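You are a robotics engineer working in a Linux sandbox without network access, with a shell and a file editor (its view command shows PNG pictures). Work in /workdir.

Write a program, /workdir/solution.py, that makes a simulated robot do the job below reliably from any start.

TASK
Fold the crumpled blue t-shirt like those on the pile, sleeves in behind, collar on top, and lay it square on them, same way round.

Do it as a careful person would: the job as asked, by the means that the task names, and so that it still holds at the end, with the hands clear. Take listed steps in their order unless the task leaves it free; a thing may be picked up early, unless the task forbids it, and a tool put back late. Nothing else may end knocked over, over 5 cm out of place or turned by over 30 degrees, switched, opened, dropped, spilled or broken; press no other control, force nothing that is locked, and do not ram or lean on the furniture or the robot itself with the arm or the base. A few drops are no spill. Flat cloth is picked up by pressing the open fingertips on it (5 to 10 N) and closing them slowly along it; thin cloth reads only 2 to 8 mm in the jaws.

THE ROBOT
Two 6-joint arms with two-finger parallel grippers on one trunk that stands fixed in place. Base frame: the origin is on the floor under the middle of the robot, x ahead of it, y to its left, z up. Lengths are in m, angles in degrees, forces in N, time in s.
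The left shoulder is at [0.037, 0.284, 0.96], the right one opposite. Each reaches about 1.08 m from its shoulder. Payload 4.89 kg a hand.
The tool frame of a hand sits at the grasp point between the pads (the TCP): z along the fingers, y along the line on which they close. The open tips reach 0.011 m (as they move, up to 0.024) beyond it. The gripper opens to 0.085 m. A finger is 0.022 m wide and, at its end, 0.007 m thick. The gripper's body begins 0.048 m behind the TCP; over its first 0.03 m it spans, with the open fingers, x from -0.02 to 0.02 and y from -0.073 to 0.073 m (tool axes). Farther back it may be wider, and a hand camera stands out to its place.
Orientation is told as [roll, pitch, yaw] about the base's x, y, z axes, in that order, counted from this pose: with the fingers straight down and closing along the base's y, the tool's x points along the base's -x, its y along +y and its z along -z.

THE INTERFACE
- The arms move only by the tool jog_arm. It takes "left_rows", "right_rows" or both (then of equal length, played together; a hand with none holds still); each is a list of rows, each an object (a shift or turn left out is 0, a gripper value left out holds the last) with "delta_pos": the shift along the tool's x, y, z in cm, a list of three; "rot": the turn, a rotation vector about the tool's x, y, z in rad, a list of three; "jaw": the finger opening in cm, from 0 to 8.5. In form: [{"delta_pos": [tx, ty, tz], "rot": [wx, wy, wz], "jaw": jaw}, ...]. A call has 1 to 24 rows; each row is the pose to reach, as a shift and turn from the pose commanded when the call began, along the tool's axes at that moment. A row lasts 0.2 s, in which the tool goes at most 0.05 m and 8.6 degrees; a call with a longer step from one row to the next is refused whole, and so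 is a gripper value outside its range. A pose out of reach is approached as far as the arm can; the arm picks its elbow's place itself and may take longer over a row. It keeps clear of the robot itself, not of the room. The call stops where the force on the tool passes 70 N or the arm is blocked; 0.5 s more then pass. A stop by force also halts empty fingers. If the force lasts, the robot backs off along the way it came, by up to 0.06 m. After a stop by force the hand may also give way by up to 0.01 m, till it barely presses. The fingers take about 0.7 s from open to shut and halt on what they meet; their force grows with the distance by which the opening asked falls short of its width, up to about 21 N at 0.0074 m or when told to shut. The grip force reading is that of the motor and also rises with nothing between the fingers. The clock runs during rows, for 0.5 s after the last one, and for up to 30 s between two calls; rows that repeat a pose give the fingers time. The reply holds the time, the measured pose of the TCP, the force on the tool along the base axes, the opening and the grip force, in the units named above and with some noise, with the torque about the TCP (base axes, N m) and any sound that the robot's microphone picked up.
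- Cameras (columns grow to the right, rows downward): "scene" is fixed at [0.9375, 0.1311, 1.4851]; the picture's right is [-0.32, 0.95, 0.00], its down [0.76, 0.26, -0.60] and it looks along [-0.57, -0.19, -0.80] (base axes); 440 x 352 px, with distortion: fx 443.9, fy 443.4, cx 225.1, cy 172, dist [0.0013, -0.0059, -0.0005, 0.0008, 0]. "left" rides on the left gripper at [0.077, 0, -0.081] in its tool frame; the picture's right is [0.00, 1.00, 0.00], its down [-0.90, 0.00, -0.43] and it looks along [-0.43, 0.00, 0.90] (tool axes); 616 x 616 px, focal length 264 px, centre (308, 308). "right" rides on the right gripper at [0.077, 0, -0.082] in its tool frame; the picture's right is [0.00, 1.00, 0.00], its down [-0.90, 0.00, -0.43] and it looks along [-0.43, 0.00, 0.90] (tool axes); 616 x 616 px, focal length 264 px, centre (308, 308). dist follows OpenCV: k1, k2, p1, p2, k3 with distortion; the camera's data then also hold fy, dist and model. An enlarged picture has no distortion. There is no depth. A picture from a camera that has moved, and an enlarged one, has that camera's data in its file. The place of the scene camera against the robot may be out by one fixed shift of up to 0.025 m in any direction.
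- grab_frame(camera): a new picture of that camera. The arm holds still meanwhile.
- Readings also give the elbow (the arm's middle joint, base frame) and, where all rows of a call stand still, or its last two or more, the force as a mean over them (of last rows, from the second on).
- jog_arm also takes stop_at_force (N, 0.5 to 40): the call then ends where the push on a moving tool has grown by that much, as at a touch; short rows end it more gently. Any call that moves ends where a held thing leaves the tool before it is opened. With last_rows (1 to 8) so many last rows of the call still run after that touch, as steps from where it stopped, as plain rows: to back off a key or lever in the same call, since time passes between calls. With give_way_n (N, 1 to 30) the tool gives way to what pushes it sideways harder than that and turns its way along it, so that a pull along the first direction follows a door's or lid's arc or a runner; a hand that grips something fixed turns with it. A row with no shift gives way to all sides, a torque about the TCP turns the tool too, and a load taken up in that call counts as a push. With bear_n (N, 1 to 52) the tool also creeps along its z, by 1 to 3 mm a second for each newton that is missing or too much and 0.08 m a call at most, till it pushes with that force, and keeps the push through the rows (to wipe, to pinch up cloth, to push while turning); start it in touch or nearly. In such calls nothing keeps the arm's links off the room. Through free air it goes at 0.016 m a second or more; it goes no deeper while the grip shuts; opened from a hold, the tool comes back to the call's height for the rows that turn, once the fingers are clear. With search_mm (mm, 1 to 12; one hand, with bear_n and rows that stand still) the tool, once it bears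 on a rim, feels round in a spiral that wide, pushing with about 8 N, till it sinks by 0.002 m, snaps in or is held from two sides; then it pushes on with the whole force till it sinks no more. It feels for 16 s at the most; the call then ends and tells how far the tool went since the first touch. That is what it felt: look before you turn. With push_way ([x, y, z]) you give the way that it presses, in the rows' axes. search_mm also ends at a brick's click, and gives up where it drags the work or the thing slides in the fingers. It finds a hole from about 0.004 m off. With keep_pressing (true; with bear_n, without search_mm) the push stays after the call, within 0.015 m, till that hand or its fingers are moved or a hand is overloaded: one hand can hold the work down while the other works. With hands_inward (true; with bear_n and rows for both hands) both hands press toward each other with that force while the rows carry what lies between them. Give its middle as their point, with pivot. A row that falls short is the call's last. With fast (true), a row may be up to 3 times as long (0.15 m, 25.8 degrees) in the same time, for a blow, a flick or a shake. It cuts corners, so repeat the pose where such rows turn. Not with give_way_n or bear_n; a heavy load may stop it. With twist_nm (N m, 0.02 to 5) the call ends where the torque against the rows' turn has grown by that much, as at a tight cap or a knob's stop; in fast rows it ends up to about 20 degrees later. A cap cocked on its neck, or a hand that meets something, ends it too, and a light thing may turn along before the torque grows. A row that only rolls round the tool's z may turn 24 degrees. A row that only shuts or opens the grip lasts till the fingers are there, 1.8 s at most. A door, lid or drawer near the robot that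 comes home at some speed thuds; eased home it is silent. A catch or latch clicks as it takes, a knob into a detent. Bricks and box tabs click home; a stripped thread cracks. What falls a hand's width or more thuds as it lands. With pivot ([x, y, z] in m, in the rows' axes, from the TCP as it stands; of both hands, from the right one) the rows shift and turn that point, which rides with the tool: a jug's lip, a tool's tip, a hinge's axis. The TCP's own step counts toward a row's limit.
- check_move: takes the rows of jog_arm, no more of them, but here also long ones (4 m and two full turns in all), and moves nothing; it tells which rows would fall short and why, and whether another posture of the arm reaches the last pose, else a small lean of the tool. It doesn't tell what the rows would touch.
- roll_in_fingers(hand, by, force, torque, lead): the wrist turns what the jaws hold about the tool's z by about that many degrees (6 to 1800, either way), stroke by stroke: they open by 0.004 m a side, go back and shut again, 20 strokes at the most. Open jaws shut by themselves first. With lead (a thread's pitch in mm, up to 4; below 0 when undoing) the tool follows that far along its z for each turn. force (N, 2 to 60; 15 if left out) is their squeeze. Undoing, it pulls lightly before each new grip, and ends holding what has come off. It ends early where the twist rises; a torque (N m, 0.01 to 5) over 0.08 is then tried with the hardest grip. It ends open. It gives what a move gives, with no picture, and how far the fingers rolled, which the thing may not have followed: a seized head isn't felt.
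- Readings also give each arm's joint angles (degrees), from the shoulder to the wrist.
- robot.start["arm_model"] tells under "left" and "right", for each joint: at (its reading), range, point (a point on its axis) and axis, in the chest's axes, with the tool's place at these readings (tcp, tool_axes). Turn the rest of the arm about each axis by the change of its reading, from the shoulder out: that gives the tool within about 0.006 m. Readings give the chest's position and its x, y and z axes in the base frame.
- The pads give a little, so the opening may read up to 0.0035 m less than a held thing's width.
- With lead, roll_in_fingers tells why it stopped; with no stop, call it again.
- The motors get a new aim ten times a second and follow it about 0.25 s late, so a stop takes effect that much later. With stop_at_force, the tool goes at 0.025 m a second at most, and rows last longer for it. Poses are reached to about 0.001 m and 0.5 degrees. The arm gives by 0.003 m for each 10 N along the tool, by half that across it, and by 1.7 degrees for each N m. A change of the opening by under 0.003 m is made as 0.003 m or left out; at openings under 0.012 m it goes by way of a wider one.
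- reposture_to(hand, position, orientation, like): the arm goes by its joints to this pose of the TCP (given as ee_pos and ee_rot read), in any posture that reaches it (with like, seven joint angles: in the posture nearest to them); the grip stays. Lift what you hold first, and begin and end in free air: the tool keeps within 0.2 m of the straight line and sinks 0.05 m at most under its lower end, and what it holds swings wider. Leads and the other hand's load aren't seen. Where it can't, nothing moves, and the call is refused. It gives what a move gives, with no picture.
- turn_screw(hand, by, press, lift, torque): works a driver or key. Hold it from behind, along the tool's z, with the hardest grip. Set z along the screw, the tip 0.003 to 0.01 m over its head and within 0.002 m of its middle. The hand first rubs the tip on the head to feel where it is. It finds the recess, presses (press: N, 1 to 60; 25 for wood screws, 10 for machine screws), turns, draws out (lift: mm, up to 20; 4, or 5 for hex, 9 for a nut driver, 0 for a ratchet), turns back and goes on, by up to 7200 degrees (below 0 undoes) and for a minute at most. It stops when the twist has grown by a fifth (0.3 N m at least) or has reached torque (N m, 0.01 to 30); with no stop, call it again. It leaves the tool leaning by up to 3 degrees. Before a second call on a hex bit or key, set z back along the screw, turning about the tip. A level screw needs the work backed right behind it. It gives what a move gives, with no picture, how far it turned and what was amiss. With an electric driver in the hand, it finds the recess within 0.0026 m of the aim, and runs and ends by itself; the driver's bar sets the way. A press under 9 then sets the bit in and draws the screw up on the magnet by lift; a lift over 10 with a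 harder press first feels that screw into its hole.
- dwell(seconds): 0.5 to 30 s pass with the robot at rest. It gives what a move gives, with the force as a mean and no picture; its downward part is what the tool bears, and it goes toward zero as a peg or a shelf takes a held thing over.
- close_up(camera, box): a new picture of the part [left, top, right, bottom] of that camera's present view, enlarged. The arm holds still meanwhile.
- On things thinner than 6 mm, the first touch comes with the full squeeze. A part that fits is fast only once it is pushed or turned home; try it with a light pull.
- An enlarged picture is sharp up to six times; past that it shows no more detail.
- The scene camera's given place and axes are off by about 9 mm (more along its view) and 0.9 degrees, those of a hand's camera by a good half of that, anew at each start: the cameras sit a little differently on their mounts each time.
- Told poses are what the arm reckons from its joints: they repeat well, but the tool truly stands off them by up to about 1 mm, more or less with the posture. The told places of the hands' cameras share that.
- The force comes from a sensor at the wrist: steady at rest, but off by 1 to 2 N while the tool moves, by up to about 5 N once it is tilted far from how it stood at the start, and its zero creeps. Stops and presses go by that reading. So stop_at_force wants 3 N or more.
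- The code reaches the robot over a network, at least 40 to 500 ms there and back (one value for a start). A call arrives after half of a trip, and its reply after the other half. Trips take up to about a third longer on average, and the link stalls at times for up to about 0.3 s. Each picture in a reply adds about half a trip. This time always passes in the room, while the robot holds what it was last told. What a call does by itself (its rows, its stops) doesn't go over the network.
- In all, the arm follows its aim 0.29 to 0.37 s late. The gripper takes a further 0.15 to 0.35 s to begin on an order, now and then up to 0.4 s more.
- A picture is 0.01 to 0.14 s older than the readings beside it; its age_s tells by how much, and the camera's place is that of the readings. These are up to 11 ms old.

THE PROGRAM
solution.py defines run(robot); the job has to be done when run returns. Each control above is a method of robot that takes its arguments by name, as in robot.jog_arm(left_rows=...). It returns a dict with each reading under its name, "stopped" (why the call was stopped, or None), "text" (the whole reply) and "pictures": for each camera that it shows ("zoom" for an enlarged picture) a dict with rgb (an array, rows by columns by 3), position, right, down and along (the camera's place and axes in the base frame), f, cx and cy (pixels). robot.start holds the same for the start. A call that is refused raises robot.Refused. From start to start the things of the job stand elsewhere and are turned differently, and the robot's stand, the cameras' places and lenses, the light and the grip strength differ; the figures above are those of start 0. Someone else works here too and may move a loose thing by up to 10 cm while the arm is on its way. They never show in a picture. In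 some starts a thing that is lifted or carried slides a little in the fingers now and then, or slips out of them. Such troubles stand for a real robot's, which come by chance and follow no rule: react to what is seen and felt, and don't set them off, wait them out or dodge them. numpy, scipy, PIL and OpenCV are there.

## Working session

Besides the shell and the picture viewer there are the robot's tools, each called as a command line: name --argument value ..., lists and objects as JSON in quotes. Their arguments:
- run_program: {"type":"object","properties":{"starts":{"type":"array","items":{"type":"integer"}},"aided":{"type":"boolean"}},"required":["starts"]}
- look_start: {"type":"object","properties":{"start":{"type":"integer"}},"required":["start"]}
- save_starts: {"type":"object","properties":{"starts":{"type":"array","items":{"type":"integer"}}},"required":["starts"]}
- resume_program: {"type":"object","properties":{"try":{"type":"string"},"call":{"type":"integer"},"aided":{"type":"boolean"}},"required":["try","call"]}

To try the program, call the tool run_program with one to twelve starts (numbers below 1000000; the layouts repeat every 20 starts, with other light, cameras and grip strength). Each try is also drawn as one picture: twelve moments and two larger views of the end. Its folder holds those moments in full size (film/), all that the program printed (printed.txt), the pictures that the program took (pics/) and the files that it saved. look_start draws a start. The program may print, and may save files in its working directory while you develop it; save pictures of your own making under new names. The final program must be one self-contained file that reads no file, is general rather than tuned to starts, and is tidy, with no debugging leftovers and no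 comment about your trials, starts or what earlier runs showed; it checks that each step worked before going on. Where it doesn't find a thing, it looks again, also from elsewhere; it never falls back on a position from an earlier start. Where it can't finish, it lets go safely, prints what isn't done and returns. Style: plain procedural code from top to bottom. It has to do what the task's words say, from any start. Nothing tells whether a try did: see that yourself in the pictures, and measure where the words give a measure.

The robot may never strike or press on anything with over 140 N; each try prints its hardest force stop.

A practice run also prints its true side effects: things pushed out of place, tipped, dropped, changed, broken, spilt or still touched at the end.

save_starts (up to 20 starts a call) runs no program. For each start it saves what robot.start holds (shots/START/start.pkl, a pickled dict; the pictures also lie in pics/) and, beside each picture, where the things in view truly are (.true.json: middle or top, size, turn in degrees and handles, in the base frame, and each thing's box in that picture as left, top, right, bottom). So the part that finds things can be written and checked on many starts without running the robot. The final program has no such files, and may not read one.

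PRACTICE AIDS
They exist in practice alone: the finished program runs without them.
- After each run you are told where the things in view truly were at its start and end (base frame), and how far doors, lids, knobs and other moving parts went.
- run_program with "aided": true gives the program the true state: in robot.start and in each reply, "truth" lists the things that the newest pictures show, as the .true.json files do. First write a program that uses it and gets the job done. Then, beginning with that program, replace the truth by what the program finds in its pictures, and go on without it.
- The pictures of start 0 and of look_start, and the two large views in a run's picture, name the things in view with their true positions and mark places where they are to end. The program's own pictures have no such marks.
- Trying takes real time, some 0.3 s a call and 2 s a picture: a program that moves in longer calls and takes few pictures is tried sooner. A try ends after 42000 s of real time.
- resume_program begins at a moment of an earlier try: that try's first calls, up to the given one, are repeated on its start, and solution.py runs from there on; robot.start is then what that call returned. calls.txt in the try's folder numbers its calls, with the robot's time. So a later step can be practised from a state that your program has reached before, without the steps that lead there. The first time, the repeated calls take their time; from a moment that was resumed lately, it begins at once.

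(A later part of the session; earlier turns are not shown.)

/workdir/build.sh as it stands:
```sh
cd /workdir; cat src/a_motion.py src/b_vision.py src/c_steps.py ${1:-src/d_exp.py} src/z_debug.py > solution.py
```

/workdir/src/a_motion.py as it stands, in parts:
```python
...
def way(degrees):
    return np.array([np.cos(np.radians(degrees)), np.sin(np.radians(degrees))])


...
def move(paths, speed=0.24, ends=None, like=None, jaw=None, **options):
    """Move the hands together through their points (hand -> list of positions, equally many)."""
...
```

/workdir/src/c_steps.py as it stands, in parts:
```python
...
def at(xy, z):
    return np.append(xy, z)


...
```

```bash
cd /workdir && cat src/c_steps.py
```

```text
def look(hand):
    picture = state['robot'].grab_frame(camera=hand)['pictures'][hand]
    mark('picture', state.update(n=state['n'] + 1) or state['n'])
    return picture


def view_from(xy, height, lean=0):
    """A picture from the left hand's camera, held over xy."""
    target = np.array([xy[0], xy[1] - 0.077, height])
    rise = place('left') + max(0.0, min(0.1, height - place('left')[2])) * UP
    move({'left': [rise, target]}, speed=0.45, ends={'left': (-90, lean)}, jaw=8.5)
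    return look('left')


def note_pile(frame):
    state['pile'] = frame
    state['pile_box'] = np.append(pile_corners().min(0), TOP), np.append(pile_corners().max(0), PILE_TOP)


def find_pile():
    """Measure the middle and the heading of the pile, from straight above it."""
    guess = state['pile'][0] if 'pile' in state else np.array([0.72, 0.55])
    for offset, height in (((0, 0), 1.22), ((0, 0), 1.4), ((0.1, 0.2), 1.35), ((0, -0.2), 1.35)):
        over = guess + offset
        for _ in range(2):
            cloth, white = survey(view_from(over, height), PILE_TOP)
            fits = [fit_outline(cloth, FOLDED, label['frame'], 0.015, 4) for label in prints(white)]
            mark('pile', [(np.round(spot(f, MIDDLE, 0), 3), round(f[1], 1), round(miss, 4)) for f, miss in fits])
            frames = [(spot(frame, MIDDLE, 0), frame[1]) for frame, miss in fits if miss < 0.009]
            if not frames:
                break
            frame = min(frames, key=lambda f: np.linalg.norm(f[0] - guess))
            if np.abs(frame[0] - over).max() < 0.08:
                return note_pile(frame)
            over, height = frame[0], 1.22
    raise Failed('the pile is not to be found')


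def find_cloth(level=TOP + 0.006):
    """The maps of the shirt and of its print, seen from above the free part of the table."""
    for over, height, lean in (((0.68, 0.24), 1.28, 11), ((0.72, 0.4), 1.45, 0), ((0.72, 0.75), 1.45, 0)):
        cloth, white = survey(view_from(over, height, lean), level, without_pile=True)
        if pieces(cloth):
            return pieces(cloth)[0], white & pieces(cloth)[0]
    raise Failed('the shirt is not to be found')


# ---------------------------------------------------------------- handling cloth

OUTWARD = {'left': (-25, 35), 'right': (55, 45)}      # aims that keep the two arms apart


def at(xy, z):
    return np.append(xy, z)


def pinch_aims(spots):
    """Aims with room for the hands at their spots (hand -> point, heading, yaw wished), leaning little."""
    costs = {}
    for hand, (point, along, yaw) in spots.items():
        other = body(OTHER[hand]) + (9 if OTHER[hand] in spots else 0)
        costs[hand] = crowding(hand, point, other) + (LEANS / 15) ** 2 + (wrap(YAWS - along, 180) / 20) ** 2
        costs[hand] += (wrap(YAWS - aim_of(hand)[0]) / 120) ** 2 if yaw is None else (wrap(YAWS - yaw) / 60) ** 2
    chosen = {hand: cost.argmin() for hand, cost in costs.items()}
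    if len(spots) == 2:
        lefts = np.argsort(costs['left'])[:16]
        pairs = np.array([costs['left'][k] + costs['right'] + sum(
            crowding('right', spots['right'][0] + d * UP, body('left', spots['left'][0] + d * UP, FRAMES[k])) for d in (0, 0.06)) for k in lefts])
        chosen = {'left': lefts[pairs.min(1).argmin()], 'right': pairs.min(0).argmin()}
    bodies = {hand: body(hand, spots[hand][0], FRAMES[chosen[hand]]) if hand in spots else body(hand) for hand in HANDS}
    if any(room(hand, spots[hand][0], FRAMES[[k]], bodies[OTHER[hand]])[0] < 0.005 for hand, k in chosen.items()):
        raise Failed('the cloth lies out of reach')
    return {hand: (YAWS[k], LEANS[k]) for hand, k in chosen.items()}


def ground(xy, margin=0.0):
    """The height of the table or the pile at xy."""
    return PILE_TOP if (np.abs(local(state['pile'], xy)) < PILE_HALF + margin).all() else TOP


def pinch(spots, opening=3.5, depth=0.0, force=4, lift=0.04):
    """Pinch up the cloth at the spots (hand -> xy, heading that the jaws close across, yaw wished or None)."""
    aims = pinch_aims({hand: (at(xy, ground(xy) + 0.025), along, yaw) for hand, (xy, along, yaw) in spots.items()})
    frames = {hand: aimed(*aim) for hand, aim in aims.items()}
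    touch = {hand: at(spots[hand][0], TOP) - 0.0235 * f[:, 2] + 0.011 * abs(f[2, 0]) * UP for hand, f in frames.items()}
    above = {hand: ground(xy, 0.08) - TOP + depth + 0.012 for hand, (xy, _, _) in spots.items()}
    paths = {hand: [p + (above[hand] + 0.06) * UP, p + above[hand] * UP] for hand, p in touch.items()}
    if 'right' in spots and place('right')[0] < 0.35:
        for hand, p in touch.items():
            paths[hand].insert(0, (0.42, max(p[1], 0.1), 0.98) if hand == 'right' else (place(hand) + p) / 2 + 0.05 * UP)
    move(paths, speed=0.4, ends=aims, like=aims, jaw=opening)
    for hand in spots:
        play({hand: [(touch[hand] + d * UP, frames[hand]) for d in np.arange(above[hand] - 0.004, -0.0101, -0.004)]}, stop_at_force=force)
        mark('pinch', hand, np.round(spots[hand][0], 3), aims[hand], 'z %.4f' % (place(hand)[2] - touch[hand][2]))
    grip(spots, 0)
    for again in (0, 0, 1.2, 0.8):
        weak = [hand for hand in spots if state['reading'][hand + '_gripper_force'] < 17]
        mark('grip', again, *[(hand, state['reading'][hand + '_gripper_width'], state['reading'][hand + '_gripper_force']) for hand in spots])
        if not weak:
            break
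        if again:
            grip(weak, again)
        grip(weak, 0)
    shift({hand: lift * UP for hand in spots}, speed=0.1)
    mark('held', *[(hand, state['reading'][hand + '_gripper_width'], state['reading'][hand + '_gripper_force']) for hand in spots])
    if not all(holds(hand) for hand in spots):
        raise Failed('the fingers caught no cloth')


def release(*hands):
    grip(hands, 2.5)
    shift({hand: 0.06 * UP - 0.04 * axes(hand)[:, 2] for hand in hands}, speed=0.24)


def stretch(limit):
    """Draw the right hand away from the left until the cloth is taut; the distance between the hands then."""
    gap = place('left') - place('right')
    move({'right': [place('left') - unit(gap) * limit]}, speed=0.1, stop_at_force=3)
    span = np.linalg.norm(place('left') - place('right'))
    mark('span', round(span, 3), kind('left'), kind('right'))
    return span


def carry(lefts, rights, span, **options):
    """Move the left hand through its points and the right through its (y, z), span nearer to the robot."""
    lefts, rights = np.array(lefts, float), np.array(rights, float)
    x = lefts[:, 0] - np.sqrt(span ** 2 - ((lefts[:, 1:] - rights) ** 2).sum(1))
    move({'left': lefts, 'right': np.c_[x, rights]}, like=OUTWARD, **options)


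def set_down(ends, aims):
    """Places of the hands with these aims that bring the held cloth to its ends."""
    return {hand: ends[hand] - 0.015 * aimed(*aims[hand])[:, 2] for hand in ends}


def rest_right():
    move({'right': [(0.29, -0.16, 1.08)]}, speed=0.45, like={'right': (20, 0)})


def park():
    """Bring the right hand round the near edge of the panel."""
    here = place('right')
    if here[0] > 0.43 and here[1] > -0.38:
        shift({'right': [0, -0.38 - here[1], 0]})
    shift({'right': [0.32 - here[0], 0, 0]})
    move({'right': [(0.28, -0.2, 1.1)]}, speed=0.45, ends={'right': (20, 0)})


# ---------------------------------------------------------------- the pile

WORKPLACE = np.array([0.598, 0.415]), 4.0


def push_pile(axis, distance, turn, stoop):
    """Push the pile with the open left fingers along its length (axis 0) or width (1), turning it on the way."""
    origin, angle = state['pile']
    course = angle + 90 * axis + 180 * (distance < 0)
    aside = np.clip(-0.029 * np.radians(turn) / abs(distance), -0.07, 0.07)
    shares = np.linspace(0, 1, 1 + int(np.ceil(max(abs(distance) / 0.015, abs(turn) / 3))))
    frames = [(origin + s * abs(distance) * way(course + turn / 2), course + s * turn) for s in shares]
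    path = np.array([at(spot(f, -PILE_HALF[axis] - 0.013, aside), TOP + 0.02) for f in frames])
    back = at(-0.025 * way(course), 0)
    flips, leans = (g.ravel() for g in np.meshgrid([0, 180], np.arange(-40, 61, 10)))
    leans = np.where(flips, -leans, leans)
    rooms = np.min([room('left', p, aimed(f[1] + flips, leans), body('right')) for p, f in
                    ((path[0] + back, frames[0]), (path[0] + 0.06 * UP, frames[0]), (path[-1], frames[-1]))], 0)
    best = np.argmax(1000 * np.minimum(rooms, 0.015) - (np.where(flips, -leans, leans) - stoop) ** 2 / 400 - abs(wrap(course + flips + 60)) / 200)
    aim = course + flips[best], leans[best]
    mark('push', axis, round(distance, 3), round(turn, 1), np.round(aim), round(rooms[best], 3))
    if rooms[best] < 0:
        raise Failed('the pile lies out of reach')
    move({'left': [path[0] + back + 0.1 * UP, path[0] + back + 0.06 * UP]}, speed=0.45, ends={'left': aim}, like={'left': aim}, jaw=8.5)
    poses = [(path[0] + back + z * UP, aimed(*aim)) for z in (0.035, 0.012, 0)] + [(path[0] + back / 2, aimed(*aim))]
    poses += [(p, aimed(f[1] + flips[best], leans[best])) for p, f in zip(path, frames)]
    poses += [(path[-1] + k * back + z * UP, poses[-1][1]) for k, z in ((0, 0), (0.6, 0), (1, 0.03), (1, 0.07))]
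    play({'left': poses})
    note_pile((frames[-1][0], angle + turn))


def slide_pile(goal, find, stoop, axes_in_turn):
    """Push the pile to the goal frame, looking after each round."""
    for _ in range(3):
        for axis in axes_in_turn:
            error, turn = local(state['pile'], goal[0]), wrap(goal[1] - state['pile'][1])
            if abs(error[axis]) > 0.01:
                push_pile(axis, error[axis], np.clip(turn * abs(error[axis]) / np.abs(error).sum(), *np.array([-120, 120]) * abs(error[axis])), stoop)
        find()
        if np.abs(local(state['pile'], goal[0])).max() < 0.015:
            return
    raise Failed('the pile does not slide to its place')


# ---------------------------------------------------------------- the job

def take_diagonal(xy, along):
    """Hang the shirt from the left hand's pinch at xy, and take the point that hangs lowest with the right."""
    pinch({'left': (xy, along, -30)}, opening=3)
    move({'left': [(0.6, 0.16, 1.2), (0.52, 0.18, 1.56)], 'right': [place('right'), (0.3, -0.22, 1.12)]}, speed=0.32)
    move({'left': [(0.64, 0.2, 1.41), (0.97, 0.27, 1.02)], 'right': [place('right'), (0.42, 0.1, 1.1)]}, ends={'right': (30, 15)})
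    tail = pieces(survey(look('right'), TOP + 0.006, without_pile=True)[0])
    if not tail:
        raise Failed('the end of the hanging shirt is not to be seen')
    pinch({'right': (*tip_toward(GRID[tail[0]], way(205)), 40)})


def lay_diagonal():
    """Stretch the shirt between the hands and draw it onto the table, so that its far shoulder lies free."""
    carry([(0.96, 0.3, 1.08), (0.94, 0.38, 1.2)], [(0.13, 0.95), (0.14, 1.18)], 0.6, speed=0.32)
    span = stretch(0.78) - 0.02
    carry([(0.95, 0.47, 1.3)], [(0.22, 1.28)], span)
    carry([(0.96, 0.2, 1.12), (0.975, -0.1, 0.795)], [(0.02, 1.1), (-0.14, 0.88)], span, speed=0.3)
    release(*HANDS)


def take_shoulders():
    """Pinch both shoulders of the shirt that lies face down, the near one with the right hand."""
    cloth = find_cloth()[0]
    frame, miss = fit_outline(cloth, SHOULDER, (np.array([0.63, -0.07]), 45.0), 0.09, 18)
    mark('shoulder', np.round(frame[0], 3), round(frame[1], 1), round(miss, 4))
    ends = [spot(frame, 0.14 + min(0.095, edge_along(cloth, spot(frame, 0.14, v), way(frame[1]))) - 0.018, v) for v in (0.19, -0.19)]
    pinch({'right': (ends[0], frame[1] + 75, -40)}, opening=3)
    move({'right': [at(ends[0] + (-0.02, -0.1), 0.84)]}, ends={'right': (0, 60)})
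    pinch({'left': (ends[1], frame[1] + 105, -40)}, opening=3)


def across(u, z, span):
    """Places of the hands side by side over the pile, a little to its right."""
    return {hand: at(spot(state['pile'], u, side * span / 2 - 0.075), z) for hand, side in zip(HANDS, (1, -1))}


def follow(stations, **options):
    move({hand: [station[hand] for station in stations] for hand in HANDS}, **options)


def lay_front(v):
    """Hang the shirt by its shoulders before the table and draw it over the edge, face up."""
    like = {'left': (40, 0), 'right': (10, 40)}
    turn = [{'left': (0.88, 0.03, 1.08), 'right': (0.57, 0.07, 1.08)}, {'left': (0.8, 0.3, 1.38), 'right': (0.55, 0.1, 1.38)}]
    if v >= 9:
        follow(turn + [across(0.08, 1.41, 0.33)], speed=0.3, like=like)
        span = stretch(0.45) - 0.01
        follow([across(0.16, 1.41, span)], like=like)
        look('scene')
        follow([across(0.1, 1.36, span), across(-0.215, 1.095, span), across(-0.15, 1.095, span)], speed=0.18, like=like)
        look('scene')
        follow([across(0.13, 0.825, span)], speed=0.18, like=like)
    else:
        follow(turn + [across(-0.12, 1.4, 0.33), across(-0.25, 1.33, 0.33)], speed=0.3, like=like)
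        span = stretch(0.45) - 0.01
        look('scene')
        follow([across(-0.24, 1.12, span), across(-0.05, 0.92, span), across(0.175, 0.83, span)], like=like)
    release(*HANDS)
    rest_right()


def read_print(white):
    labels = [label for label in prints(white) if label['width'] > 0.08]
    if not labels:
        raise Failed('the print does not show')
    label = labels[0]
    mark('front', np.round(label['frame'][0], 3), label['frame'][1], {k: round(label[k], 3) for k in ('width', 'height', 'skew')})
    if abs(label['frame'][1]) > 30:
        raise Failed('the shirt lies askew')
    return label


def find_front(over, level):
    """The map of the cloth and the shirt's print, seen from above."""
    cloth, white = survey(view_from(over, level + 0.5), level)
    return cloth, read_print(white)


CROSS, FOLD = -0.078, 0.136


def take_cross():
    """Take both ends of the cross fold."""
    cloth, label = find_front(spot(state['pile'], -0.02, -0.05), PILE_TOP)
    frame = label['frame']
    right = min(0.2, edge_along(cloth, spot(frame, CROSS, -0.08), way(frame[1] - 90)) + 0.08 - 0.02)
    left = min(0.19, PILE_HALF[1] - 0.018 - local(state['pile'], frame[0])[1])
    mark('sides', left, right)
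    pinch({'left': (spot(frame, CROSS, left), frame[1] + 90, -90), 'right': (spot(frame, CROSS, -right), frame[1] + 90, 70)}, opening=3, depth=0.005)
    return {'left': left, 'right': -right}


def lay_cross(sides, v):
    """Hang the shirt by its cross fold and lay it on the pile, over its own lower part."""
    pile, like = state['pile'], {'left': (-90, 0), 'right': (50, 40)}
    near = -PILE_HALF[0] + 0.02

    def places(u, z, slack=0.0):
        return {hand: at(spot(pile, near + u, side - np.sign(side) * slack - 0.07), PILE_TOP + z) for hand, side in sides.items()}

    follow([places(0.1, 0.15, 0.01), places(0.2, 0.39, 0.02)], like=like)
    span = stretch(sides['left'] - sides['right'] + 0.05) - 0.008
    sides = {'left': sides['left'], 'right': sides['left'] - span}
    follow([places(0.38, 0.4)], speed=0.18, like=like)
    look('scene')
    aims = pinch_aims({hand: (p, like[hand][0], like[hand][0]) for hand, p in places(0, 0.04).items()})
    follow([places(0.31, 0.335), places(0.05, 0.04), set_down(places(0.004, 0.016), aims)], speed=0.18, ends=aims, like=like)
    release(*HANDS)
    rest_right()


def fold_sides(v):
    """Hang the shirt by its left fold line and lay it on the pile over its right side, both sleeves behind."""
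    pile = state['pile']
    label = find_front(spot(pile, -0.07, -0.03), PILE_TOP + 0.008)[1]
    frame = label['frame'][0], (label['frame'][1] + pile[1]) / 2
    stations = {'left': (0.165, 0.15, 0.18)[v % 3], 'right': max(CROSS + 0.018, local(frame, spot(pile, -PILE_HALF[0] + 0.027, 0.07))[0])}
    pinch({'left': (spot(frame, stations['left'], FOLD), frame[1] + 90 * (v % 3 == 2), -150),
           'right': (spot(frame, stations['right'], FOLD), frame[1] + 90, 80)}, opening={'left': (3.5, 3.5, 5)[v % 3], 'right': 3.2}, depth=0.012, force=6, lift=0.03)
    like = {'left': aim_of('left'), 'right': (80, 60)}

    def places(side, z):
        return {hand: at(spot(pile, u - CROSS - PILE_HALF[0] + 0.008, side), PILE_TOP + z) for hand, u in stations.items()}

    follow([places(0.0, 0.2), places(-0.04, 0.5), places(0.085, 0.52)], like=like)
    look('scene')
    turn = 2 * FOLD + 0.01
    follow([places(0.02, 0.47), places(-FOLD - 0.05, turn), places(-FOLD + 0.02, turn)], speed=0.16, like=like)
    look('scene')
    aims = pinch_aims({hand: (p, heading(axes(hand)[:2, 1]) + 90, aim_of(hand)[0]) for hand, p in places(FOLD, 0.05).items()})
    follow([set_down(places(FOLD - 0.04, 0.055), aims), set_down(places(FOLD, 0.025), aims)], speed=0.16, ends=aims, like=like)
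    release(*HANDS)
    rest_right()


def find_stack():
    frame = find_front(state['pile'][0], PILE_TOP + 0.02)[1]['frame']
    note_pile((spot(frame, MIDDLE, 0), frame[1]))
```

```bash
cd /workdir && cat src/b_vision.py src/d_exp.py src/z_debug.py; cat t1.py
```

```text
# ---------------------------------------------------------------- seeing

CORNER, CELL, CELLS = np.array([0.30, -0.30]), 0.002, (470, 600)
GRID = np.stack(np.meshgrid(*[CORNER[k] + CELL * np.arange(CELLS[k]) for k in (0, 1)], indexing='ij'), -1)
CLEAR_ROWS = 342        # rows of a hand camera's picture that the open fingers leave free


def spot(frame, u, v):
    """The place u toward the collar and v to the left of a frame (origin, heading)."""
    origin, angle = frame
    return origin + np.multiply.outer(u, way(angle)) + np.multiply.outer(v, way(angle + 90))


def local(frame, points):
    return (points - frame[0]) @ np.stack([way(frame[1]), way(frame[1] + 90)], 1)


def project(picture, points):
    offset = np.asarray(points, float) - picture['position']
    depth = np.maximum(offset @ picture['along'], 1e-3)
    return np.stack([picture['cx'] + picture['f'] * (offset @ picture['right']) / depth,
                     picture['cy'] + picture['f'] * (offset @ picture['down']) / depth], -1)


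def pile_corners(margin=0.0):
    return spot(state['pile'], *(np.array([[-1, -1], [-1, 1], [1, 1], [1, -1]]) * (PILE_HALF + margin)).T)


def survey(picture, height, without_pile=False):
    """Maps of the level at that height: where there is blue cloth, and where its white print is."""
    rgb = picture['rgb'].astype('f4')
    free = np.zeros(rgb.shape[:2], 'u1')
    free[:CLEAR_ROWS] = 1
    if without_pile:
        prism = [np.append(p, z) for p in pile_corners(0.02) for z in (TOP, PILE_TOP)]
        cv2.fillConvexPoly(free, cv2.convexHull(project(picture, prism).round().astype('i4')), 0)
    pixel = project(picture, np.dstack([GRID, np.full(CELLS, height)])).astype('f4')
    free = cv2.remap(free, pixel[..., 0], pixel[..., 1], cv2.INTER_NEAREST) > 0
    free &= (GRID[..., 1] > -0.2) & (GRID[..., 0] < 1.2)
    sharp = cv2.remap(rgb, pixel[..., 0], pixel[..., 1], cv2.INTER_LINEAR)
    light = np.log(cv2.GaussianBlur(sharp, (0, 0), 1.0) + 4)
    blue = (light[..., 2] - light[..., 1] > 0.06) & (light[..., 2] - light[..., 0] > 0.22) & free
    blue = cv2.morphologyEx(blue.astype('u1'), cv2.MORPH_OPEN, np.ones((2, 2), 'u1')) > 0
    if blue.sum() < 300:
        return blue & False, blue & False
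    bright = (sharp[..., 0] > 1.75 * np.median(sharp[blue, 0]) + 10) & (light[..., 2] - light[..., 1] > -0.1)
    bright &= ndimage.binary_fill_holes(ndimage.binary_closing(blue, iterations=8)) & free
    return ndimage.binary_fill_holes(blue | ndimage.binary_dilation(bright)), bright


def pieces(mask):
    """The connected parts of a map, the largest first."""
    count, labels, stats, _ = cv2.connectedComponentsWithStats(mask.astype('u1'))
    return [labels == 1 + k for k in np.argsort(-stats[1:, 4]) if stats[1 + k, 4] > 300]


def covered(mask, points):
    cell = np.clip(((points - CORNER) / CELL).round().astype(int), 0, np.array(CELLS) - 1)
    return mask[cell[..., 0], cell[..., 1]]


def find_print(white):
    """The frame of the chest print (middle of its line of text, heading to the collar) and how whole it is."""
    points = GRID[white]
    if len(points) < 120:
        return None
    angles = np.arange(-90, 90, 0.5)
    rows = points @ way(angles)
    counts = np.stack([np.histogram(r - r.mean(), np.arange(-0.3, 0.3, 0.002))[0] for r in rows.T]).astype(float)
    bands = ndimage.uniform_filter1d(counts, 9, axis=1)
    near = np.abs(wrap(angles - angles[bands.max(1).argmax()], 180)) < 8
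    best = np.argmax((ndimage.gaussian_filter1d(counts, 1, axis=1) ** 2).sum(1) * near)
    angle, level = angles[best], rows[:, best].mean() - 0.299 + 0.002 * bands[best].argmax()
    text = np.abs(rows[:, best] - level) < 0.016
    if text.all():
        return None
    if np.median(rows[~text, best]) < level:
        angle = wrap(angle + 180)
    uv = local((np.zeros(2), angle), points)
    low, high = np.percentile(uv[text, 1], [0.5, 99.5])
    middle, top = uv[text, 0].mean(), np.percentile(uv[~text, 0], 99)
    emblem = np.median(uv[~text, 1])
    across = (low + high) / 2 if high - low > TEXT_WIDTH - 0.008 else high - TEXT_WIDTH / 2
    return {'frame': (spot((np.zeros(2), angle), middle, across), angle),
            'width': high - low, 'height': top - middle, 'skew': emblem - across}


def prints(white):
    """The chest prints on a map, the largest first."""
    found = [find_print(white & near) for near in pieces(ndimage.distance_transform_edt(~white) < 17)] if white.any() else []
    return [label for label in found if label]


def fit_outline(mask, shape, frame, reach, turn):
    """Lay the points shape (u, v) on the outline of mask, near frame: the best frame and its mean miss."""
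    gaps = np.minimum(np.abs(ndimage.distance_transform_edt(mask) - ndimage.distance_transform_edt(~mask)) * CELL, 0.02)
    for step in (0.005, 0.001):
        offsets = np.stack(np.meshgrid(*[np.arange(-reach, reach + 1e-6, step)] * 2), -1).reshape(-1, 2)
        tries = [(covered(gaps, spot((frame[0], a), *shape.T) + offsets[:, None]).mean(1), a)
                 for a in frame[1] + np.linspace(-turn, turn, 13)]
        misses, angle = min(tries, key=lambda t: t[0].min())
        frame, reach, turn = (frame[0] + offsets[misses.argmin()], angle), 0.006, turn / 5
    return frame, misses.min()


def polyline(corners, step=0.005):
    corners = np.array(corners, float)
    run_up = np.concatenate([[0], np.cumsum(np.linalg.norm(np.diff(corners, axis=0), axis=1))])
    return np.stack([np.interp(np.arange(0, run_up[-1], step), run_up, corners[:, k]) for k in (0, 1)], 1)


def mirrored(half):
    return half + [(u, -v) for u, v in reversed(half)]


# The shirt in the frame of its print, and the size of a folded one.
TEXT_WIDTH, PRINT_HEIGHT = 0.187, 0.123
NECK, HEM, HALF = 0.275, -0.375, 0.24
MIDDLE, PILE_HALF = 0.089, np.array([0.174, 0.136])
NECKLINE = [(0.243, 0.135), (0.262, 0.086), (0.278, 0.074), (0.263, 0.055), (0.256, 0.02)]
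COLLAR = polyline(mirrored(NECKLINE))
SHOULDER = polyline([(0.12, 0.33), (0.213, 0.205)] + NECKLINE + [(u, -v) for u, v in NECKLINE[:0:-1]])
FOLDED = polyline(mirrored([(-0.085, 0), (-0.085, 0.134), (0.228, 0.139)] + [(u - 0.011, v) for u, v in NECKLINE]))


def edge_along(mask, start, direction, reach=0.6):
    """How far the mask goes on from start in that direction."""
    steps = np.arange(0, reach, 0.001)
    inside = covered(mask, start + steps[:, None] * direction)
    return steps[np.argmin(inside)] if not inside.all() else reach


def tip_toward(points, direction, depth=0.03):
    """Where to pinch the point of the cloth that lies farthest that way, and which way it points."""
    tip = points[np.argmax(points @ direction)]
    near = np.linalg.norm(points - tip, axis=1)
    return points[near < depth].mean(0), heading(tip - points[near < 0.05].mean(0))


def run(robot):
    state.update(robot=robot, reading=robot.start, n=0)
    xs = [0.5912, 0.5376, 0.5919, 0.6207, 0.5693, 0.5316, 0.6429, 0.533, 0.5365, 0.5884, 0.5279, 0.5452]
    v = int(np.argmin(np.abs(np.array(xs) - place('left')[0])))
    park()
    find_pile()
    home = state['pile']
    slide_pile(WORKPLACE, find_pile, 0, (1, 0))
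    take_diagonal(*tip_toward(GRID[find_cloth()[0]], way(100)))
    lay_diagonal()
    take_shoulders()
    lay_front(v)
    if v < 9:
        lay_cross(take_cross(), v)
    fold_sides(v)
    find_front(state['pile'][0], PILE_TOP + 0.02)
    state['robot'].close_up(camera='left', box=[128, 0, 488, 360])

import time, os
T0 = time.time()


def log(*a):
    with open('log.txt', 'a') as f:
        print(*a, file=f)


def truth():
    for t in state['reading'].get('truth', []) or []:
        if 'own_corners' in t:
            return t


def trace(name, r):
    state['n'] = state.get('n', 0) + 1
    if 'left_ee_pos' not in r:
        return
    t = truth()
    log(f"#{state['n']} t={r['time_s']} w={time.time()-T0:.0f}", *[f"{h[0]}:{r[h+'_ee_pos']} a({aim_of(h)[0]:.0f},{aim_of(h)[1]:.0f}) F{r[h+'_force']} w{1000*r[h+'_gripper_width']:.1f} g{r[h+'_gripper_force']}" for h in HANDS],
        '\n     T %s n%s open %s' % (t['own_corners'], t['neck'], t['lies_open']) if t else '')
    for k in r:
        if not k.startswith('stopped') and k not in ('text', 'time_s', 'truth', 'pictures', 'arm_model') and not k.startswith(('left_', 'right_', 'chest', 'left joints', 'right joints')):
            log('  !!', k, r[k])
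    if r['stopped'] and 'as much as was asked' not in r['stopped']:
        log('  !! stopped:', r['stopped'])


def mark(*a):
    log('==', ' '.join(map(str, a)).replace('np.float64', '').replace('array', ''))


_run = run


def run(robot):
    try:
        _run(robot)
    except Exception as e:
        import traceback
        log(traceback.format_exc())
        print('ERR', repr(e)[:100])


def kind(hand):
    t = truth()
    if t:
        d = np.linalg.norm(np.array(t['own_corners']) - place(hand), axis=1)
        return f'{hand[0]}{d.argmin()}:{d.min():.3f}'
import mock, numpy as np, sys, inspect
W=(230,230,240)
def dry(case,home,verbose):
    m=mock.load()
    def poly(fr,pts): return m.spot(fr,*np.array(pts,float).T)
    def label(fr,z): return [(poly(fr,[(-.01,-.093),(-.01,.093),(.01,.093),(.01,-.093)]),z,W),(poly(fr,[(.025,-.012),(.025,.012),(.123,.025),(.123,-.025)]),z,W)]
    top=[(0,.24),(-.01,.285),(.13,.35),(.215,.205)]+m.NECKLINE
    def scene(s):
        names=[f.function for f in inspect.stack()]
        p=m.state.get('pile',home); pf=(m.spot(p,-0.089,0),p[1]); base=[(m.spot(pf,*m.FOLDED.T),0.779,mock.BLUE)]; out=base+label(pf,0.779)
        def tri(tip,d):
            tip=np.array(tip); d=m.way(d); e=np.array([-d[1],d[0]]); return [([tip,tip+0.2*d+0.1*e,tip+0.2*d-0.1*e],0.745,mock.BLUE)]
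        if 'find_stack' in names: return out
        if 'find_pile' in names: return out
        if 'take_diagonal' in names: return tri((0.56,0.04),25)+out
        if 'take_shoulders' in names: return [(poly((np.array([0.66,-0.06]),44.),[(-.2,0.05),(-.2,.24)]+m.mirrored(top)[:-3]+[(0.15,-0.25)]),0.745,mock.BLUE)]+out
        if 'fold_sides' in names:
            pf=(m.spot(pf,0.006,-0.07),pf[1]); return base+[(poly(pf,m.mirrored([(-.082,0),(-.082,.24)]+top)),0.787,mock.BLUE)]+label(pf,0.787)
        if 'take_cross' in names:
            fr=(m.spot(p,-0.025,-0.075),p[1]); return base+[(poly(fr,m.mirrored([(-.16,0),(-.16,.22)]+top)),0.78,mock.BLUE)]+label(fr,0.78)
        if 'find_front' in names: return out
        return tri((0.69,0.06),270)+out
    r=mock.Mock(case,scene,verbose=verbose)
    m.run(r); print('case',case,'think %.0f t %.0f'%(r.think,r.t)); 
    L=open('log.txt').read()
    print(''.join(l for l in open('log.txt') if not l.startswith('#') and 'picture' not in l and (verbose or 'Traceback' in L or 'tight' in l)),end='')
if __name__=='__main__':
    piles=[(np.array([0.7,0.515]),-3.),(np.array([0.69,0.6]),14.),(np.array([0.69,0.55]),3.)]
    for k,c in enumerate(map(int,sys.argv[2:])): dry(c,piles[c%3],k<int(sys.argv[1]))
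```

View /workdir/runs/011_start2/film.png

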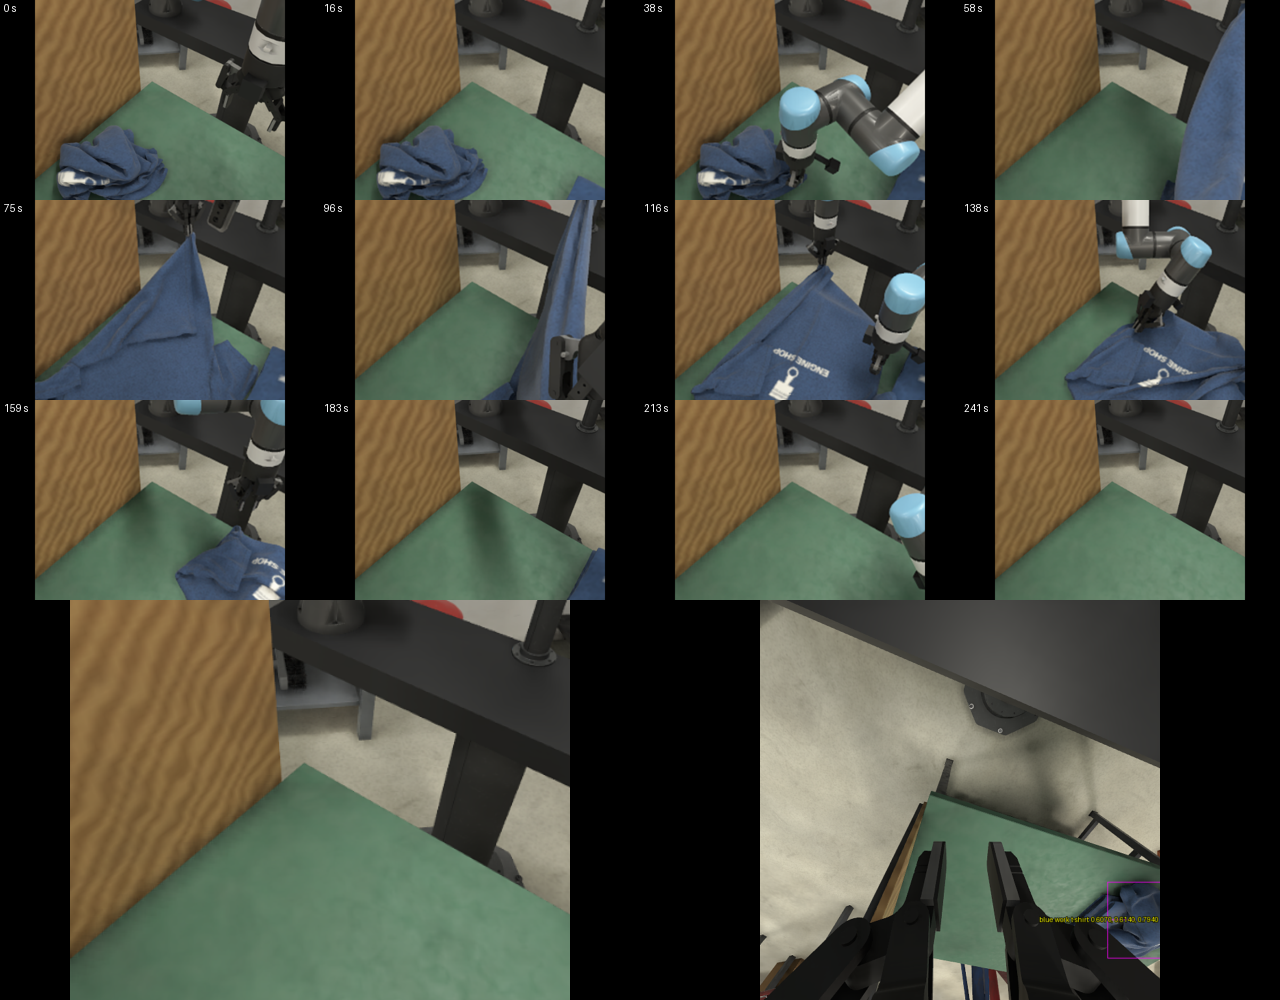

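```bash
cd /workdir && cat t10.py t7.py mock.py pk.py pv.py mont.py tl.py
```

```text
from t7 import *
m.note_pile((np.array([0.6,0.415]),4.))
for name,pl,pr in (('Q pinch',(0.92,-0.05,0.765),(0.63,0.21,0.8)),('Q pinch',(0.92,-0.05,0.765),(0.58,0.0,0.86)),('Q pinch',(0.92,-0.05,0.765),(0.58,0.05,0.82)),('Q pinch',(0.92,-0.05,0.765),(0.55,-0.06,0.85)),
  ('lift',(0.92,0.1,1.25),(0.55,0.05,1.25)),('rot',(0.7,0.38,1.38),(0.48,0.07,1.38)),('hang',(0.36,0.53,1.36),(0.36,0.13,1.36)),('hang',(0.36,0.53,1.2),(0.36,0.13,1.2)),('mid',(0.55,0.53,0.95),(0.55,0.13,0.95)),
  ('end',(0.79,0.53,0.81),(0.79,0.13,0.81)),('end',(0.82,0.53,0.81),(0.82,0.13,0.81)),('P2 top',(0.73,0.53,1.4),(0.73,0.13,1.4)),('P2 top',(0.76,0.53,1.4),(0.76,0.13,1.4)),('P2 turn',(0.38,0.53,1.09),(0.38,0.13,1.09))):
    print(name,pl,pr,best(pl,pr))
for p in ((0.63,0.21),(0.66,0.21),(0.70,0.21),(0.74,0.15)):
    r=m.room('right',m.at(p,0.765),m.FRAMES,far); ok=r>0.02; print(p,abs(m.LEANS[ok]).min() if ok.any() else None)
import mock, numpy as np
m=mock.load(); m.state['reading']=mock.Mock(0).start
far=m.body('left')+9
def best(pl,pr,maxlean=100):
    rl=m.room('left',np.array(pl),m.FRAMES,far); rr=m.room('right',np.array(pr),m.FRAMES,far)
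    ks=[k for k in np.where((rl>0.02)&(abs(m.LEANS)<=maxlean)&(m.LEANS>=0))[0] if m.YAWS[k]%20==0 and m.LEANS[k]%20==0]
    out=(-1,)
    for k in ks:
        r=m.room('right',np.array(pr),m.FRAMES,m.body('left',np.array(pl),m.FRAMES[k]))
        sc=np.minimum(r,0.04)-1e-4*abs(m.LEANS)-1e-4*abs(m.LEANS[k])-(m.LEANS<0); j=sc.argmax()
        if sc[j]>out[0]: out=(sc[j],float(round(r[j],3)),(int(m.YAWS[k]),int(m.LEANS[k])),(int(m.YAWS[j]),int(m.LEANS[j])))
    return out[1:]
if __name__=='__main__':
  m.note_pile((np.array([0.6,0.415]),4.))
  for xl in (0.9,0.96):
    for yl in (0.4,0.47,0.56):
        for yr,zr in ((0.28,1.28),(0.34,1.28),(0.34,1.24),(0.4,1.26)):
            pl=np.array([xl,yl,1.33]); pr=np.array([xl-np.sqrt(0.6**2-(yl-yr)**2-(1.33-zr)**2),yr,zr])
            print(pl,pr.round(2),best(pl,pr))
"""Kinematic stand-in for the robot: checks row limits, reach and clearances, draws flat polygons."""
import numpy as np, cv2, pickle, sys, os, importlib.util, time
from scipy.spatial.transform import Rotation as Rot
import kin
def aimof(f):
    y=np.arctan2(f[1,1],f[0,1])-np.pi/2
    return '(%d,%d)'%(round((np.degrees(y)+180)%360-180),round(np.degrees(np.arctan2(f[0,2]*np.cos(y)+f[1,2]*np.sin(y),-f[2,2]))))
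class Refused(Exception): pass
class Mock:
    Refused=Refused
    def __init__(s,i=0,scene=None,verbose=True):
        s.start=pickle.load(open(f'/workdir/shots/{i}/start.pkl','rb'))
        s.p={h:np.array(s.start[h+'_ee_pos']) for h in ('left','right')}
        s.R={h:kin.rpy(*s.start[h+'_ee_rot']) for h in s.p}
        s.w={h:0.085 for h in s.p}; s.t=0; s.n=0; s.scene=scene; s.verbose=verbose; s.truth=None; s.j={}; s.cpu=time.process_time(); s.think=0
    def reply(s,stopped=None):
        r={'stopped':stopped,'text':'','time_s':round(s.t,1),'pictures':{}}
        for h in s.p:
            r[h+'_ee_pos']=s.p[h].round(4).tolist()
            r[h+'_ee_rot']=Rot.from_matrix(s.R[h]@kin.DOWN).as_euler('xyz',degrees=True).round(1).tolist()
            r[h+'_force']=[0,0,0]; r[h+'_gripper_width']=s.w[h]; r[h+'_gripper_force']=20
        if s.truth: r['truth']=s.truth(s)
        s.cpu=time.process_time()
        return r
    def jog_arm(s,left_rows=None,right_rows=None,fast=False,stop_at_force=None,**kw):
        s.think+=time.process_time()-s.cpu
        s.n+=1; rows={h:r for h,r in (('left',left_rows),('right',right_rows)) if r}
        n={len(r) for r in rows.values()}; assert len(n)==1; n=n.pop(); assert 1<=n<=24
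        if stop_at_force==3: n=int(n*0.55+0.5)
        p0,R0=dict(s.p),dict(s.R); worst={}; k=3 if fast else 1
        def w(name,v,i):
            if name not in worst or v<worst[name][0]: worst[name]=(v,i)
        for i in range(n):
            for h,r in rows.items():
                p=p0[h]+R0[h]@np.array(r[i].get('delta_pos',[0,0,0]))/100; R=R0[h]@Rot.from_rotvec(r[i].get('rot',[0,0,0])).as_matrix()
                if np.linalg.norm(p-s.p[h])>0.05*k or np.degrees(Rot.from_matrix(R@s.R[h].T).magnitude())>8.6*k: raise Refused(f'row {i} too far')
                s.p[h],s.R[h]=p,R
                if 'jaw' in r[i]: assert 0<=r[i]['jaw']<=8.5; s.w[h]=max(0.003,r[i]['jaw']/100)
            K={h:kin.ik(h,s.p[h],s.R[h]) for h in s.p}
            for h in rows:
                q=K[h]
                if q is None: w(h+' inner',-1,i); continue
                w(h+' reach',0.816-q['L']+0.012,i)
                if 'caps' not in q: continue
                w(h+' panel',kin.panel(q),i); w(h+' table',kin.table(q)+0.01,i)
                w(h+' stand',kin.boxdist(q['caps'][2:6],np.array([-0.2,-0.6,0]),np.array([0.17,0.6,0.8]))-0.02,i)
                w(h+' sing',(q['sing']-0.2)/4,i); w(h+' j7',(175-abs(q['j'][6]))/300,i); w(h+' j4',(164-q['j'][3])/300,i)
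                if h in s.j: w(h+' jump',(45*k-abs(q['j']-s.j[h]).max())/300,i)
                s.j[h]=q['j']
            if all(q and 'caps' in q for q in K.values()): w('arms',kin.armdist(K['left'],K['right'])-0.01,i)
        s.t+=0.2*n+0.9+(1.2 if n==1 else 0)+(0.8 if stop_at_force else 0)
        bad={a:(round(float(v),3),i) for a,(v,i) in worst.items() if v<0.014}
        if s.verbose or bad: print(s.n,'t=%.0f'%s.t,n,*[f'{h[0]}{s.p[h].round(2)}{aimof(s.R[h])}' for h in rows],'BAD '+str(bad) if bad else '')
        return s.reply('as much as was asked' if stop_at_force else None)
    def dwell(s,seconds): s.n+=1; s.t+=seconds; return s.reply()
    def picture(s,camera,box=None):
        s.n+=1; s.t+=0.4
        if camera=='scene': return {'pictures':{'scene':s.start['pictures']['scene']},'text':'','stopped':None}
        R=s.R[camera]; pic={'position':s.p[camera]+R@[0.077,0,-0.081],'right':R@[0,1,0],'down':R@[-0.9025,0,-0.4307],'along':R@[-0.4307,0,0.9025],'f':263.7,'cx':308.,'cy':308.}
        if box is not None:
            z=616/max(box[2]-box[0],box[3]-box[1]); pic.update(f=263.7*z,cx=(308-box[0])*z,cy=(308-box[1])*z)
        u,v=np.meshgrid(np.arange(616),np.arange(616))
        d=pic['along']+((u-pic['cx'])/pic['f'])[...,None]*pic['right']+((v-pic['cy'])/pic['f'])[...,None]*pic['down']
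        im=np.zeros((616,616,3),'u1'); im[:]=(150,145,130)
        def paint(poly,z,col):
            t=(z-pic['position'][2])/d[...,2]; P=pic['position'][:2]+d[...,:2]*t[...,None]
            m=np.zeros((1400,1600),'u1'); cv2.fillPoly(m,[((np.array(poly)[:,::-1]+[0.4,0])*1000).astype('i4')],1)
            k=cv2.remap(m,((P[...,1]+0.4)*1000).astype('f4'),(P[...,0]*1000).astype('f4'),cv2.INTER_NEAREST)
            im[(k>0)&(t>0)]=col
        paint([(0.41,-0.2),(1.21,-0.2),(1.21,1),(0.41,1)],0.74,(90,120,97))
        for item in s.scene(s): paint(*item)
        pic['rgb']=im; s.cpu=time.process_time()
        return {'pictures':{'zoom' if box is not None else camera:pic},'text':'','stopped':None}
    def grab_frame(s,camera): return s.picture(camera)
    def close_up(s,camera,box): return s.picture(camera,box)
    def check_move(s,**kw): return {'text':''}
BLUE=(60,78,105)
def load(path='/workdir/solution.py'):
    os.makedirs('/tmp/mock',exist_ok=True); os.chdir('/tmp/mock')
    if os.path.exists('log.txt'): os.remove('log.txt')
    spec=importlib.util.spec_from_file_location('sol',path); m=importlib.util.module_from_spec(spec); spec.loader.exec_module(m); return m
"""python3 pk.py run mark nth starts... : the picture taken last before the nth such mark"""
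import sys,glob
def pick(run,mark,nth,s):
    d=f'runs/{run}_start{s}'
    pics=[p for p in sorted(glob.glob(d+'/pics/*.png')) if '/000_' not in p and 'zoom' not in p]
    k=0;hits=[]
    for l in open(d+'/log.txt'):
        if l.startswith('== picture'): k+=1
        elif l.startswith('== '+mark): hits.append(k-1)
    try: return pics[hits[nth]]
    except IndexError: return ''
if __name__=='__main__':
    print(' '.join(pick(sys.argv[1],sys.argv[2],int(sys.argv[3]),s) for s in sys.argv[4:]))
"""python3 pv.py out cols height z y0 y1 files... : plan views with a y range"""
import sys, plan, mont
a=sys.argv
mont.mont([plan.view(f,float(a[4]),0.33,1.13,float(a[5]),float(a[6])) for f in a[7:]],a[1],int(a[2]),int(a[3]))
import sys,cv2,numpy as np,glob
def mont(files,out,cols=4,h=400,rot=False,label=True):
    ims=[]
    for f in files:
        m=cv2.imread(f) if isinstance(f,str) else f
        if rot: m=m[::-1,::-1].copy()
        m=cv2.resize(m,(int(m.shape[1]*h/m.shape[0]),h),interpolation=cv2.INTER_AREA)
        if label and isinstance(f,str): cv2.putText(m,f.replace('runs/','').replace('pics/','').replace('start','s')[:-4],(3,14),0,0.45,(0,255,255),1)
        ims.append(m)
    w=max(m.shape[1] for m in ims)
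    ims=[cv2.copyMakeBorder(m,0,0,0,w-m.shape[1],0) for m in ims]
    while len(ims)%cols: ims.append(np.zeros_like(ims[0]))
    cv2.imwrite(out,np.vstack([np.hstack(ims[i:i+cols]) for i in range(0,len(ims),cols)]),[cv2.IMWRITE_JPEG_QUALITY,88])
if __name__=='__main__':
    mont(sys.argv[4:],sys.argv[1],int(sys.argv[2]),abs(int(sys.argv[3])),int(sys.argv[3])<0)
"""python3 tl.py run first last : compact trace"""
import sys,re,numpy as np
L=open(f'runs/{sys.argv[1]}/log.txt').read().split('\n'); a,b=int(sys.argv[2]),int(sys.argv[3]); last=None
f=lambda v:' '.join('%4d'%round(1000*x) for x in v)
for i,l in enumerate(L):
    m=re.match(r'#(\d+) t=([\d.]+).* l:(\[.*?\]) a(\(.*?\)).*w([\d.]+) g.* r:(\[.*?\]) a(\(.*?\)).*w([\d.]+) g',l)
    if m and a<=int(m[1])<=b:
        t=re.match(r'\s+T (\[\[.*\]\]) n(\[.*?\])',L[i+1]); s=' | '.join(map(f,eval(t[1])+[eval(t[2])])) if t else ''
        if t and last is not None and np.abs(np.array(eval(t[1]))-last).max()<0.006: continue
        if t: last=np.array(eval(t[1]))
        print(m[1],'L',f(eval(m[3])),'R',f(eval(m[6])),'||',s)
```

```bash
cd /workdir && python3 - <<'E'
s=open('src/c_steps.py').read()
s=s.replace("move({'right': [at(ends[0] + (-0.02, -0.1), 0.84)]}, ends={'right': (0, 60)})","move({'right': [at(ends[1] + 0.345 * way(166), 0.84)]}, ends={'right': (0, 60)})")
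open('src/c_steps.py','w').write(s)
E
sh build.sh && time python3 -W ignore t1.py 1 2 9 4
```

```text
1 t=1 2 r[ 0.51 -0.38  1.1 ](0,0) 
2 t=3 5 r[ 0.32 -0.38  1.1 ](0,0) 
3 t=5 4 r[ 0.28 -0.2   1.1 ](20,0) 
4 t=7 7 l[0.72 0.47 1.22](-90,0) 
6 t=10 6 l[0.68 0.73 0.82](-87,0) 
7 t=14 18 l[0.69 0.59 0.83](-86,0) 
8 t=17 8 l[0.91 0.44 0.82](4,0) 
9 t=21 16 l[0.81 0.43 0.83](4,0) 
10 t=23 7 l[0.6  0.34 1.22](-90,0) 
12 t=25 4 l[0.68 0.16 1.28](-90,11) 
14 t=28 7 l[0.69 0.04 0.78](-80,0) 
15 t=31 5 l[0.69 0.04 0.76](-80,0) 
16 t=33 1 l[0.69 0.04 0.76](-80,0) 
17 t=34 2 l[0.69 0.04 0.8 ](-80,0) 
18 t=38 13 l[0.52 0.18 1.56](-70,50) r[ 0.3  -0.22  1.12](20,0) 
19 t=42 15 l[0.97 0.27 1.02](-70,40) r[0.42 0.1  1.1 ](30,15) 
21 t=44 7 r[0.57 0.05 0.78](-10,30) 
22 t=47 5 r[0.57 0.05 0.76](-10,30) 
23 t=49 1 r[0.57 0.05 0.76](-10,30) 
24 t=51 2 r[0.57 0.05 0.8 ](-10,30) 
25 t=53 9 l[0.94 0.38 1.2 ](-30,40) r[0.39 0.14 1.18](50,40) 
26 t=56 6 r[0.29 0.1  1.18](50,40) 
27 t=58 4 l[0.95 0.47 1.3 ](-30,50) r[0.31 0.22 1.28](50,40) 
28 t=61 13 l[ 0.98 -0.1   0.8 ](-30,50) r[ 0.29 -0.14  0.88](50,10) 
29 t=64 1 l[ 0.98 -0.1   0.8 ](-30,50) r[ 0.29 -0.14  0.88](50,10) 
30 t=65 3 l[ 0.95 -0.08  0.88](-30,50) r[ 0.29 -0.15  0.98](50,10) 
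31 t=68 8 l[0.68 0.16 1.28](-90,11) 
33 t=71 12 r[0.67 0.23 0.82](-40,20) 
34 t=76 15 r[0.67 0.23 0.76](-40,20) 
35 t=78 1 r[0.67 0.23 0.76](-40,20) 
36 t=80 2 r[0.67 0.23 0.8 ](-40,20) 
37 t=83 11 r[0.6  0.03 0.84](0,60) 
38 t=85 9 l[ 0.93 -0.04  0.78](-60,40) 
39 t=88 5 l[ 0.93 -0.04  0.76](-60,40) 
40 t=90 1 l[ 0.93 -0.04  0.76](-60,40) 
41 t=92 2 l[ 0.93 -0.04  0.8 ](-60,40) 
42 t=97 24 l[0.34 0.49 1.33](40,0) r[0.37 0.16 1.33](10,40) 
43 t=100 4 r[0.37 0.09 1.33](10,40) 
45 t=105 19 l[0.77 0.55 0.83](40,0) r[0.79 0.16 0.83](-30,70) 
46 t=107 1 l[0.77 0.55 0.83](40,0) r[0.79 0.16 0.83](-30,70) 
47 t=109 3 l[0.77 0.55 0.93](40,0) r[0.76 0.18 0.9 ](-30,70) 
48 t=112 9 r[ 0.29 -0.16  1.08](10,10) 
49 t=114 10 l[0.58 0.29 1.28](-90,0) 
51 t=118 10 l[0.49 0.52 0.82](-90,0) r[0.51 0.13 0.78](90,0) 
52 t=123 16 l[0.49 0.52 0.76](-90,0) 
53 t=126 6 r[0.51 0.13 0.76](90,0) 
54 t=128 1 l[0.49 0.52 0.76](-90,0) r[0.51 0.13 0.76](90,0) 
55 t=129 2 l[0.49 0.52 0.8 ](-90,0) r[0.51 0.13 0.8 ](90,0) 
56 t=133 15 l[0.64 0.52 1.17](-90,0) r[0.66 0.17 1.17](20,40) 
57 t=135 3 r[0.67 0.12 1.17](0,40) 
58 t=138 6 l[0.82 0.55 1.18](-90,-10) r[0.84 0.16 1.18](0,70) 
60 t=142 18 l[0.44 0.52 0.81](-90,0) r[0.47 0.14 0.81](50,0) 
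61 t=145 1 l[0.44 0.52 0.81](-90,0) r[0.47 0.14 0.81](50,0) 
62 t=146 3 l[0.44 0.52 0.91](-90,0) r[0.47 0.14 0.91](50,0) 
63 t=148 6 r[ 0.29 -0.16  1.08](20,10) 
64 t=150 6 l[0.53 0.3  1.29](-90,0) 
66 t=155 14 l[0.69 0.49 0.83](-90,0) r[0.45 0.46 0.83](90,20) 
67 t=160 18 l[0.69 0.49 0.75](-90,0) 
68 t=165 18 r[0.45 0.46 0.76](90,20) 
69 t=167 1 l[0.69 0.49 0.75](-90,0) r[0.45 0.46 0.76](90,20) 
70 t=169 2 l[0.69 0.49 0.78](-90,0) r[0.45 0.46 0.79](90,20) 
71 t=173 16 l[0.69 0.51 1.3 ](-100,-20) r[0.45 0.49 1.3 ](80,70) 
73 t=177 15 l[0.7  0.31 1.06](-90,0) r[0.46 0.29 1.06](70,50) 
75 t=181 13 l[0.68 0.56 0.82](-90,0) r[0.44 0.53 0.82](70,40) 
76 t=183 1 l[0.68 0.56 0.82](-90,0) r[0.44 0.53 0.82](70,40) 
77 t=185 3 l[0.68 0.56 0.92](-90,0) r[0.43 0.51 0.91](70,40) 
78 t=188 9 r[ 0.29 -0.16  1.08](20,0) 
79 t=190 6 l[0.6  0.34 1.3 ](-90,0) 
case 2 think 6 t 190
== pile [(([0.692, 0.551]), (3.0), (0.002))]
== push 1 -0.131 0.6 [273.   0.] 0.029
== push 0 -0.101 0.4 [364.   0.] 0.029
== pile [(([0.599, 0.415]), (4.0), (0.002))]
== pinch left [0.691 0.039] ((-80.0), (0.0)) z -0.0080
== grip 0 ('left', 0.003, 20)
== held ('left', 0.003, 20)
== pinch right [0.582 0.052] ((-10.0), (30.0)) z -0.0081
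== grip 0 ('right', 0.003, 20)
== held ('right', 0.003, 20)
== span 0.708 None None
== shoulder [ 0.658 -0.056] 43.2 0.003
== pinch right [0.674 0.22 ] ((-40.0), (20.0)) z -0.0089
== grip 0 ('right', 0.003, 20)
== held ('right', 0.003, 20)
== pinch left [ 0.939 -0.053] ((-60.0), (40.0)) z -0.0080
== grip 0 ('left', 0.003, 20)
== held ('left', 0.003, 20)
== span 0.398 None None
== front [0.579 0.338] 4.0 {'width': (0.185), 'height': (0.123), 'skew': (0.0)}
== sides 0.19 0.2
== pinch left [0.488 0.522] ((-90.0), (0.0)) z -0.0080
== pinch right [0.515 0.133] ((90.0), (0.0)) z -0.0070
== grip 0 ('left', 0.003, 20) ('right', 0.003, 20)
== held ('left', 0.003, 20) ('right', 0.003, 20)
== span 0.395 None None
== front [0.521 0.339] 4.0 {'width': (0.186), 'height': (0.123), 'skew': (0.001)}
== pinch left [0.691 0.487] ((-90.0), (0.0)) z -0.0090
== pinch right [0.451 0.47 ] ((90.0), (20.0)) z -0.0089
== grip 0 ('left', 0.003, 20) ('right', 0.003, 20)
== held ('left', 0.003, 20) ('right', 0.003, 20)
== front [0.513 0.409] 4.0 {'width': (0.18), 'height': (0.119), 'skew': (-0.0)}
case 9 think 5 t 164
case 4 think 6 t 201
real	0m20.762s
user	0m22.011s
sys	0m0.522s
```

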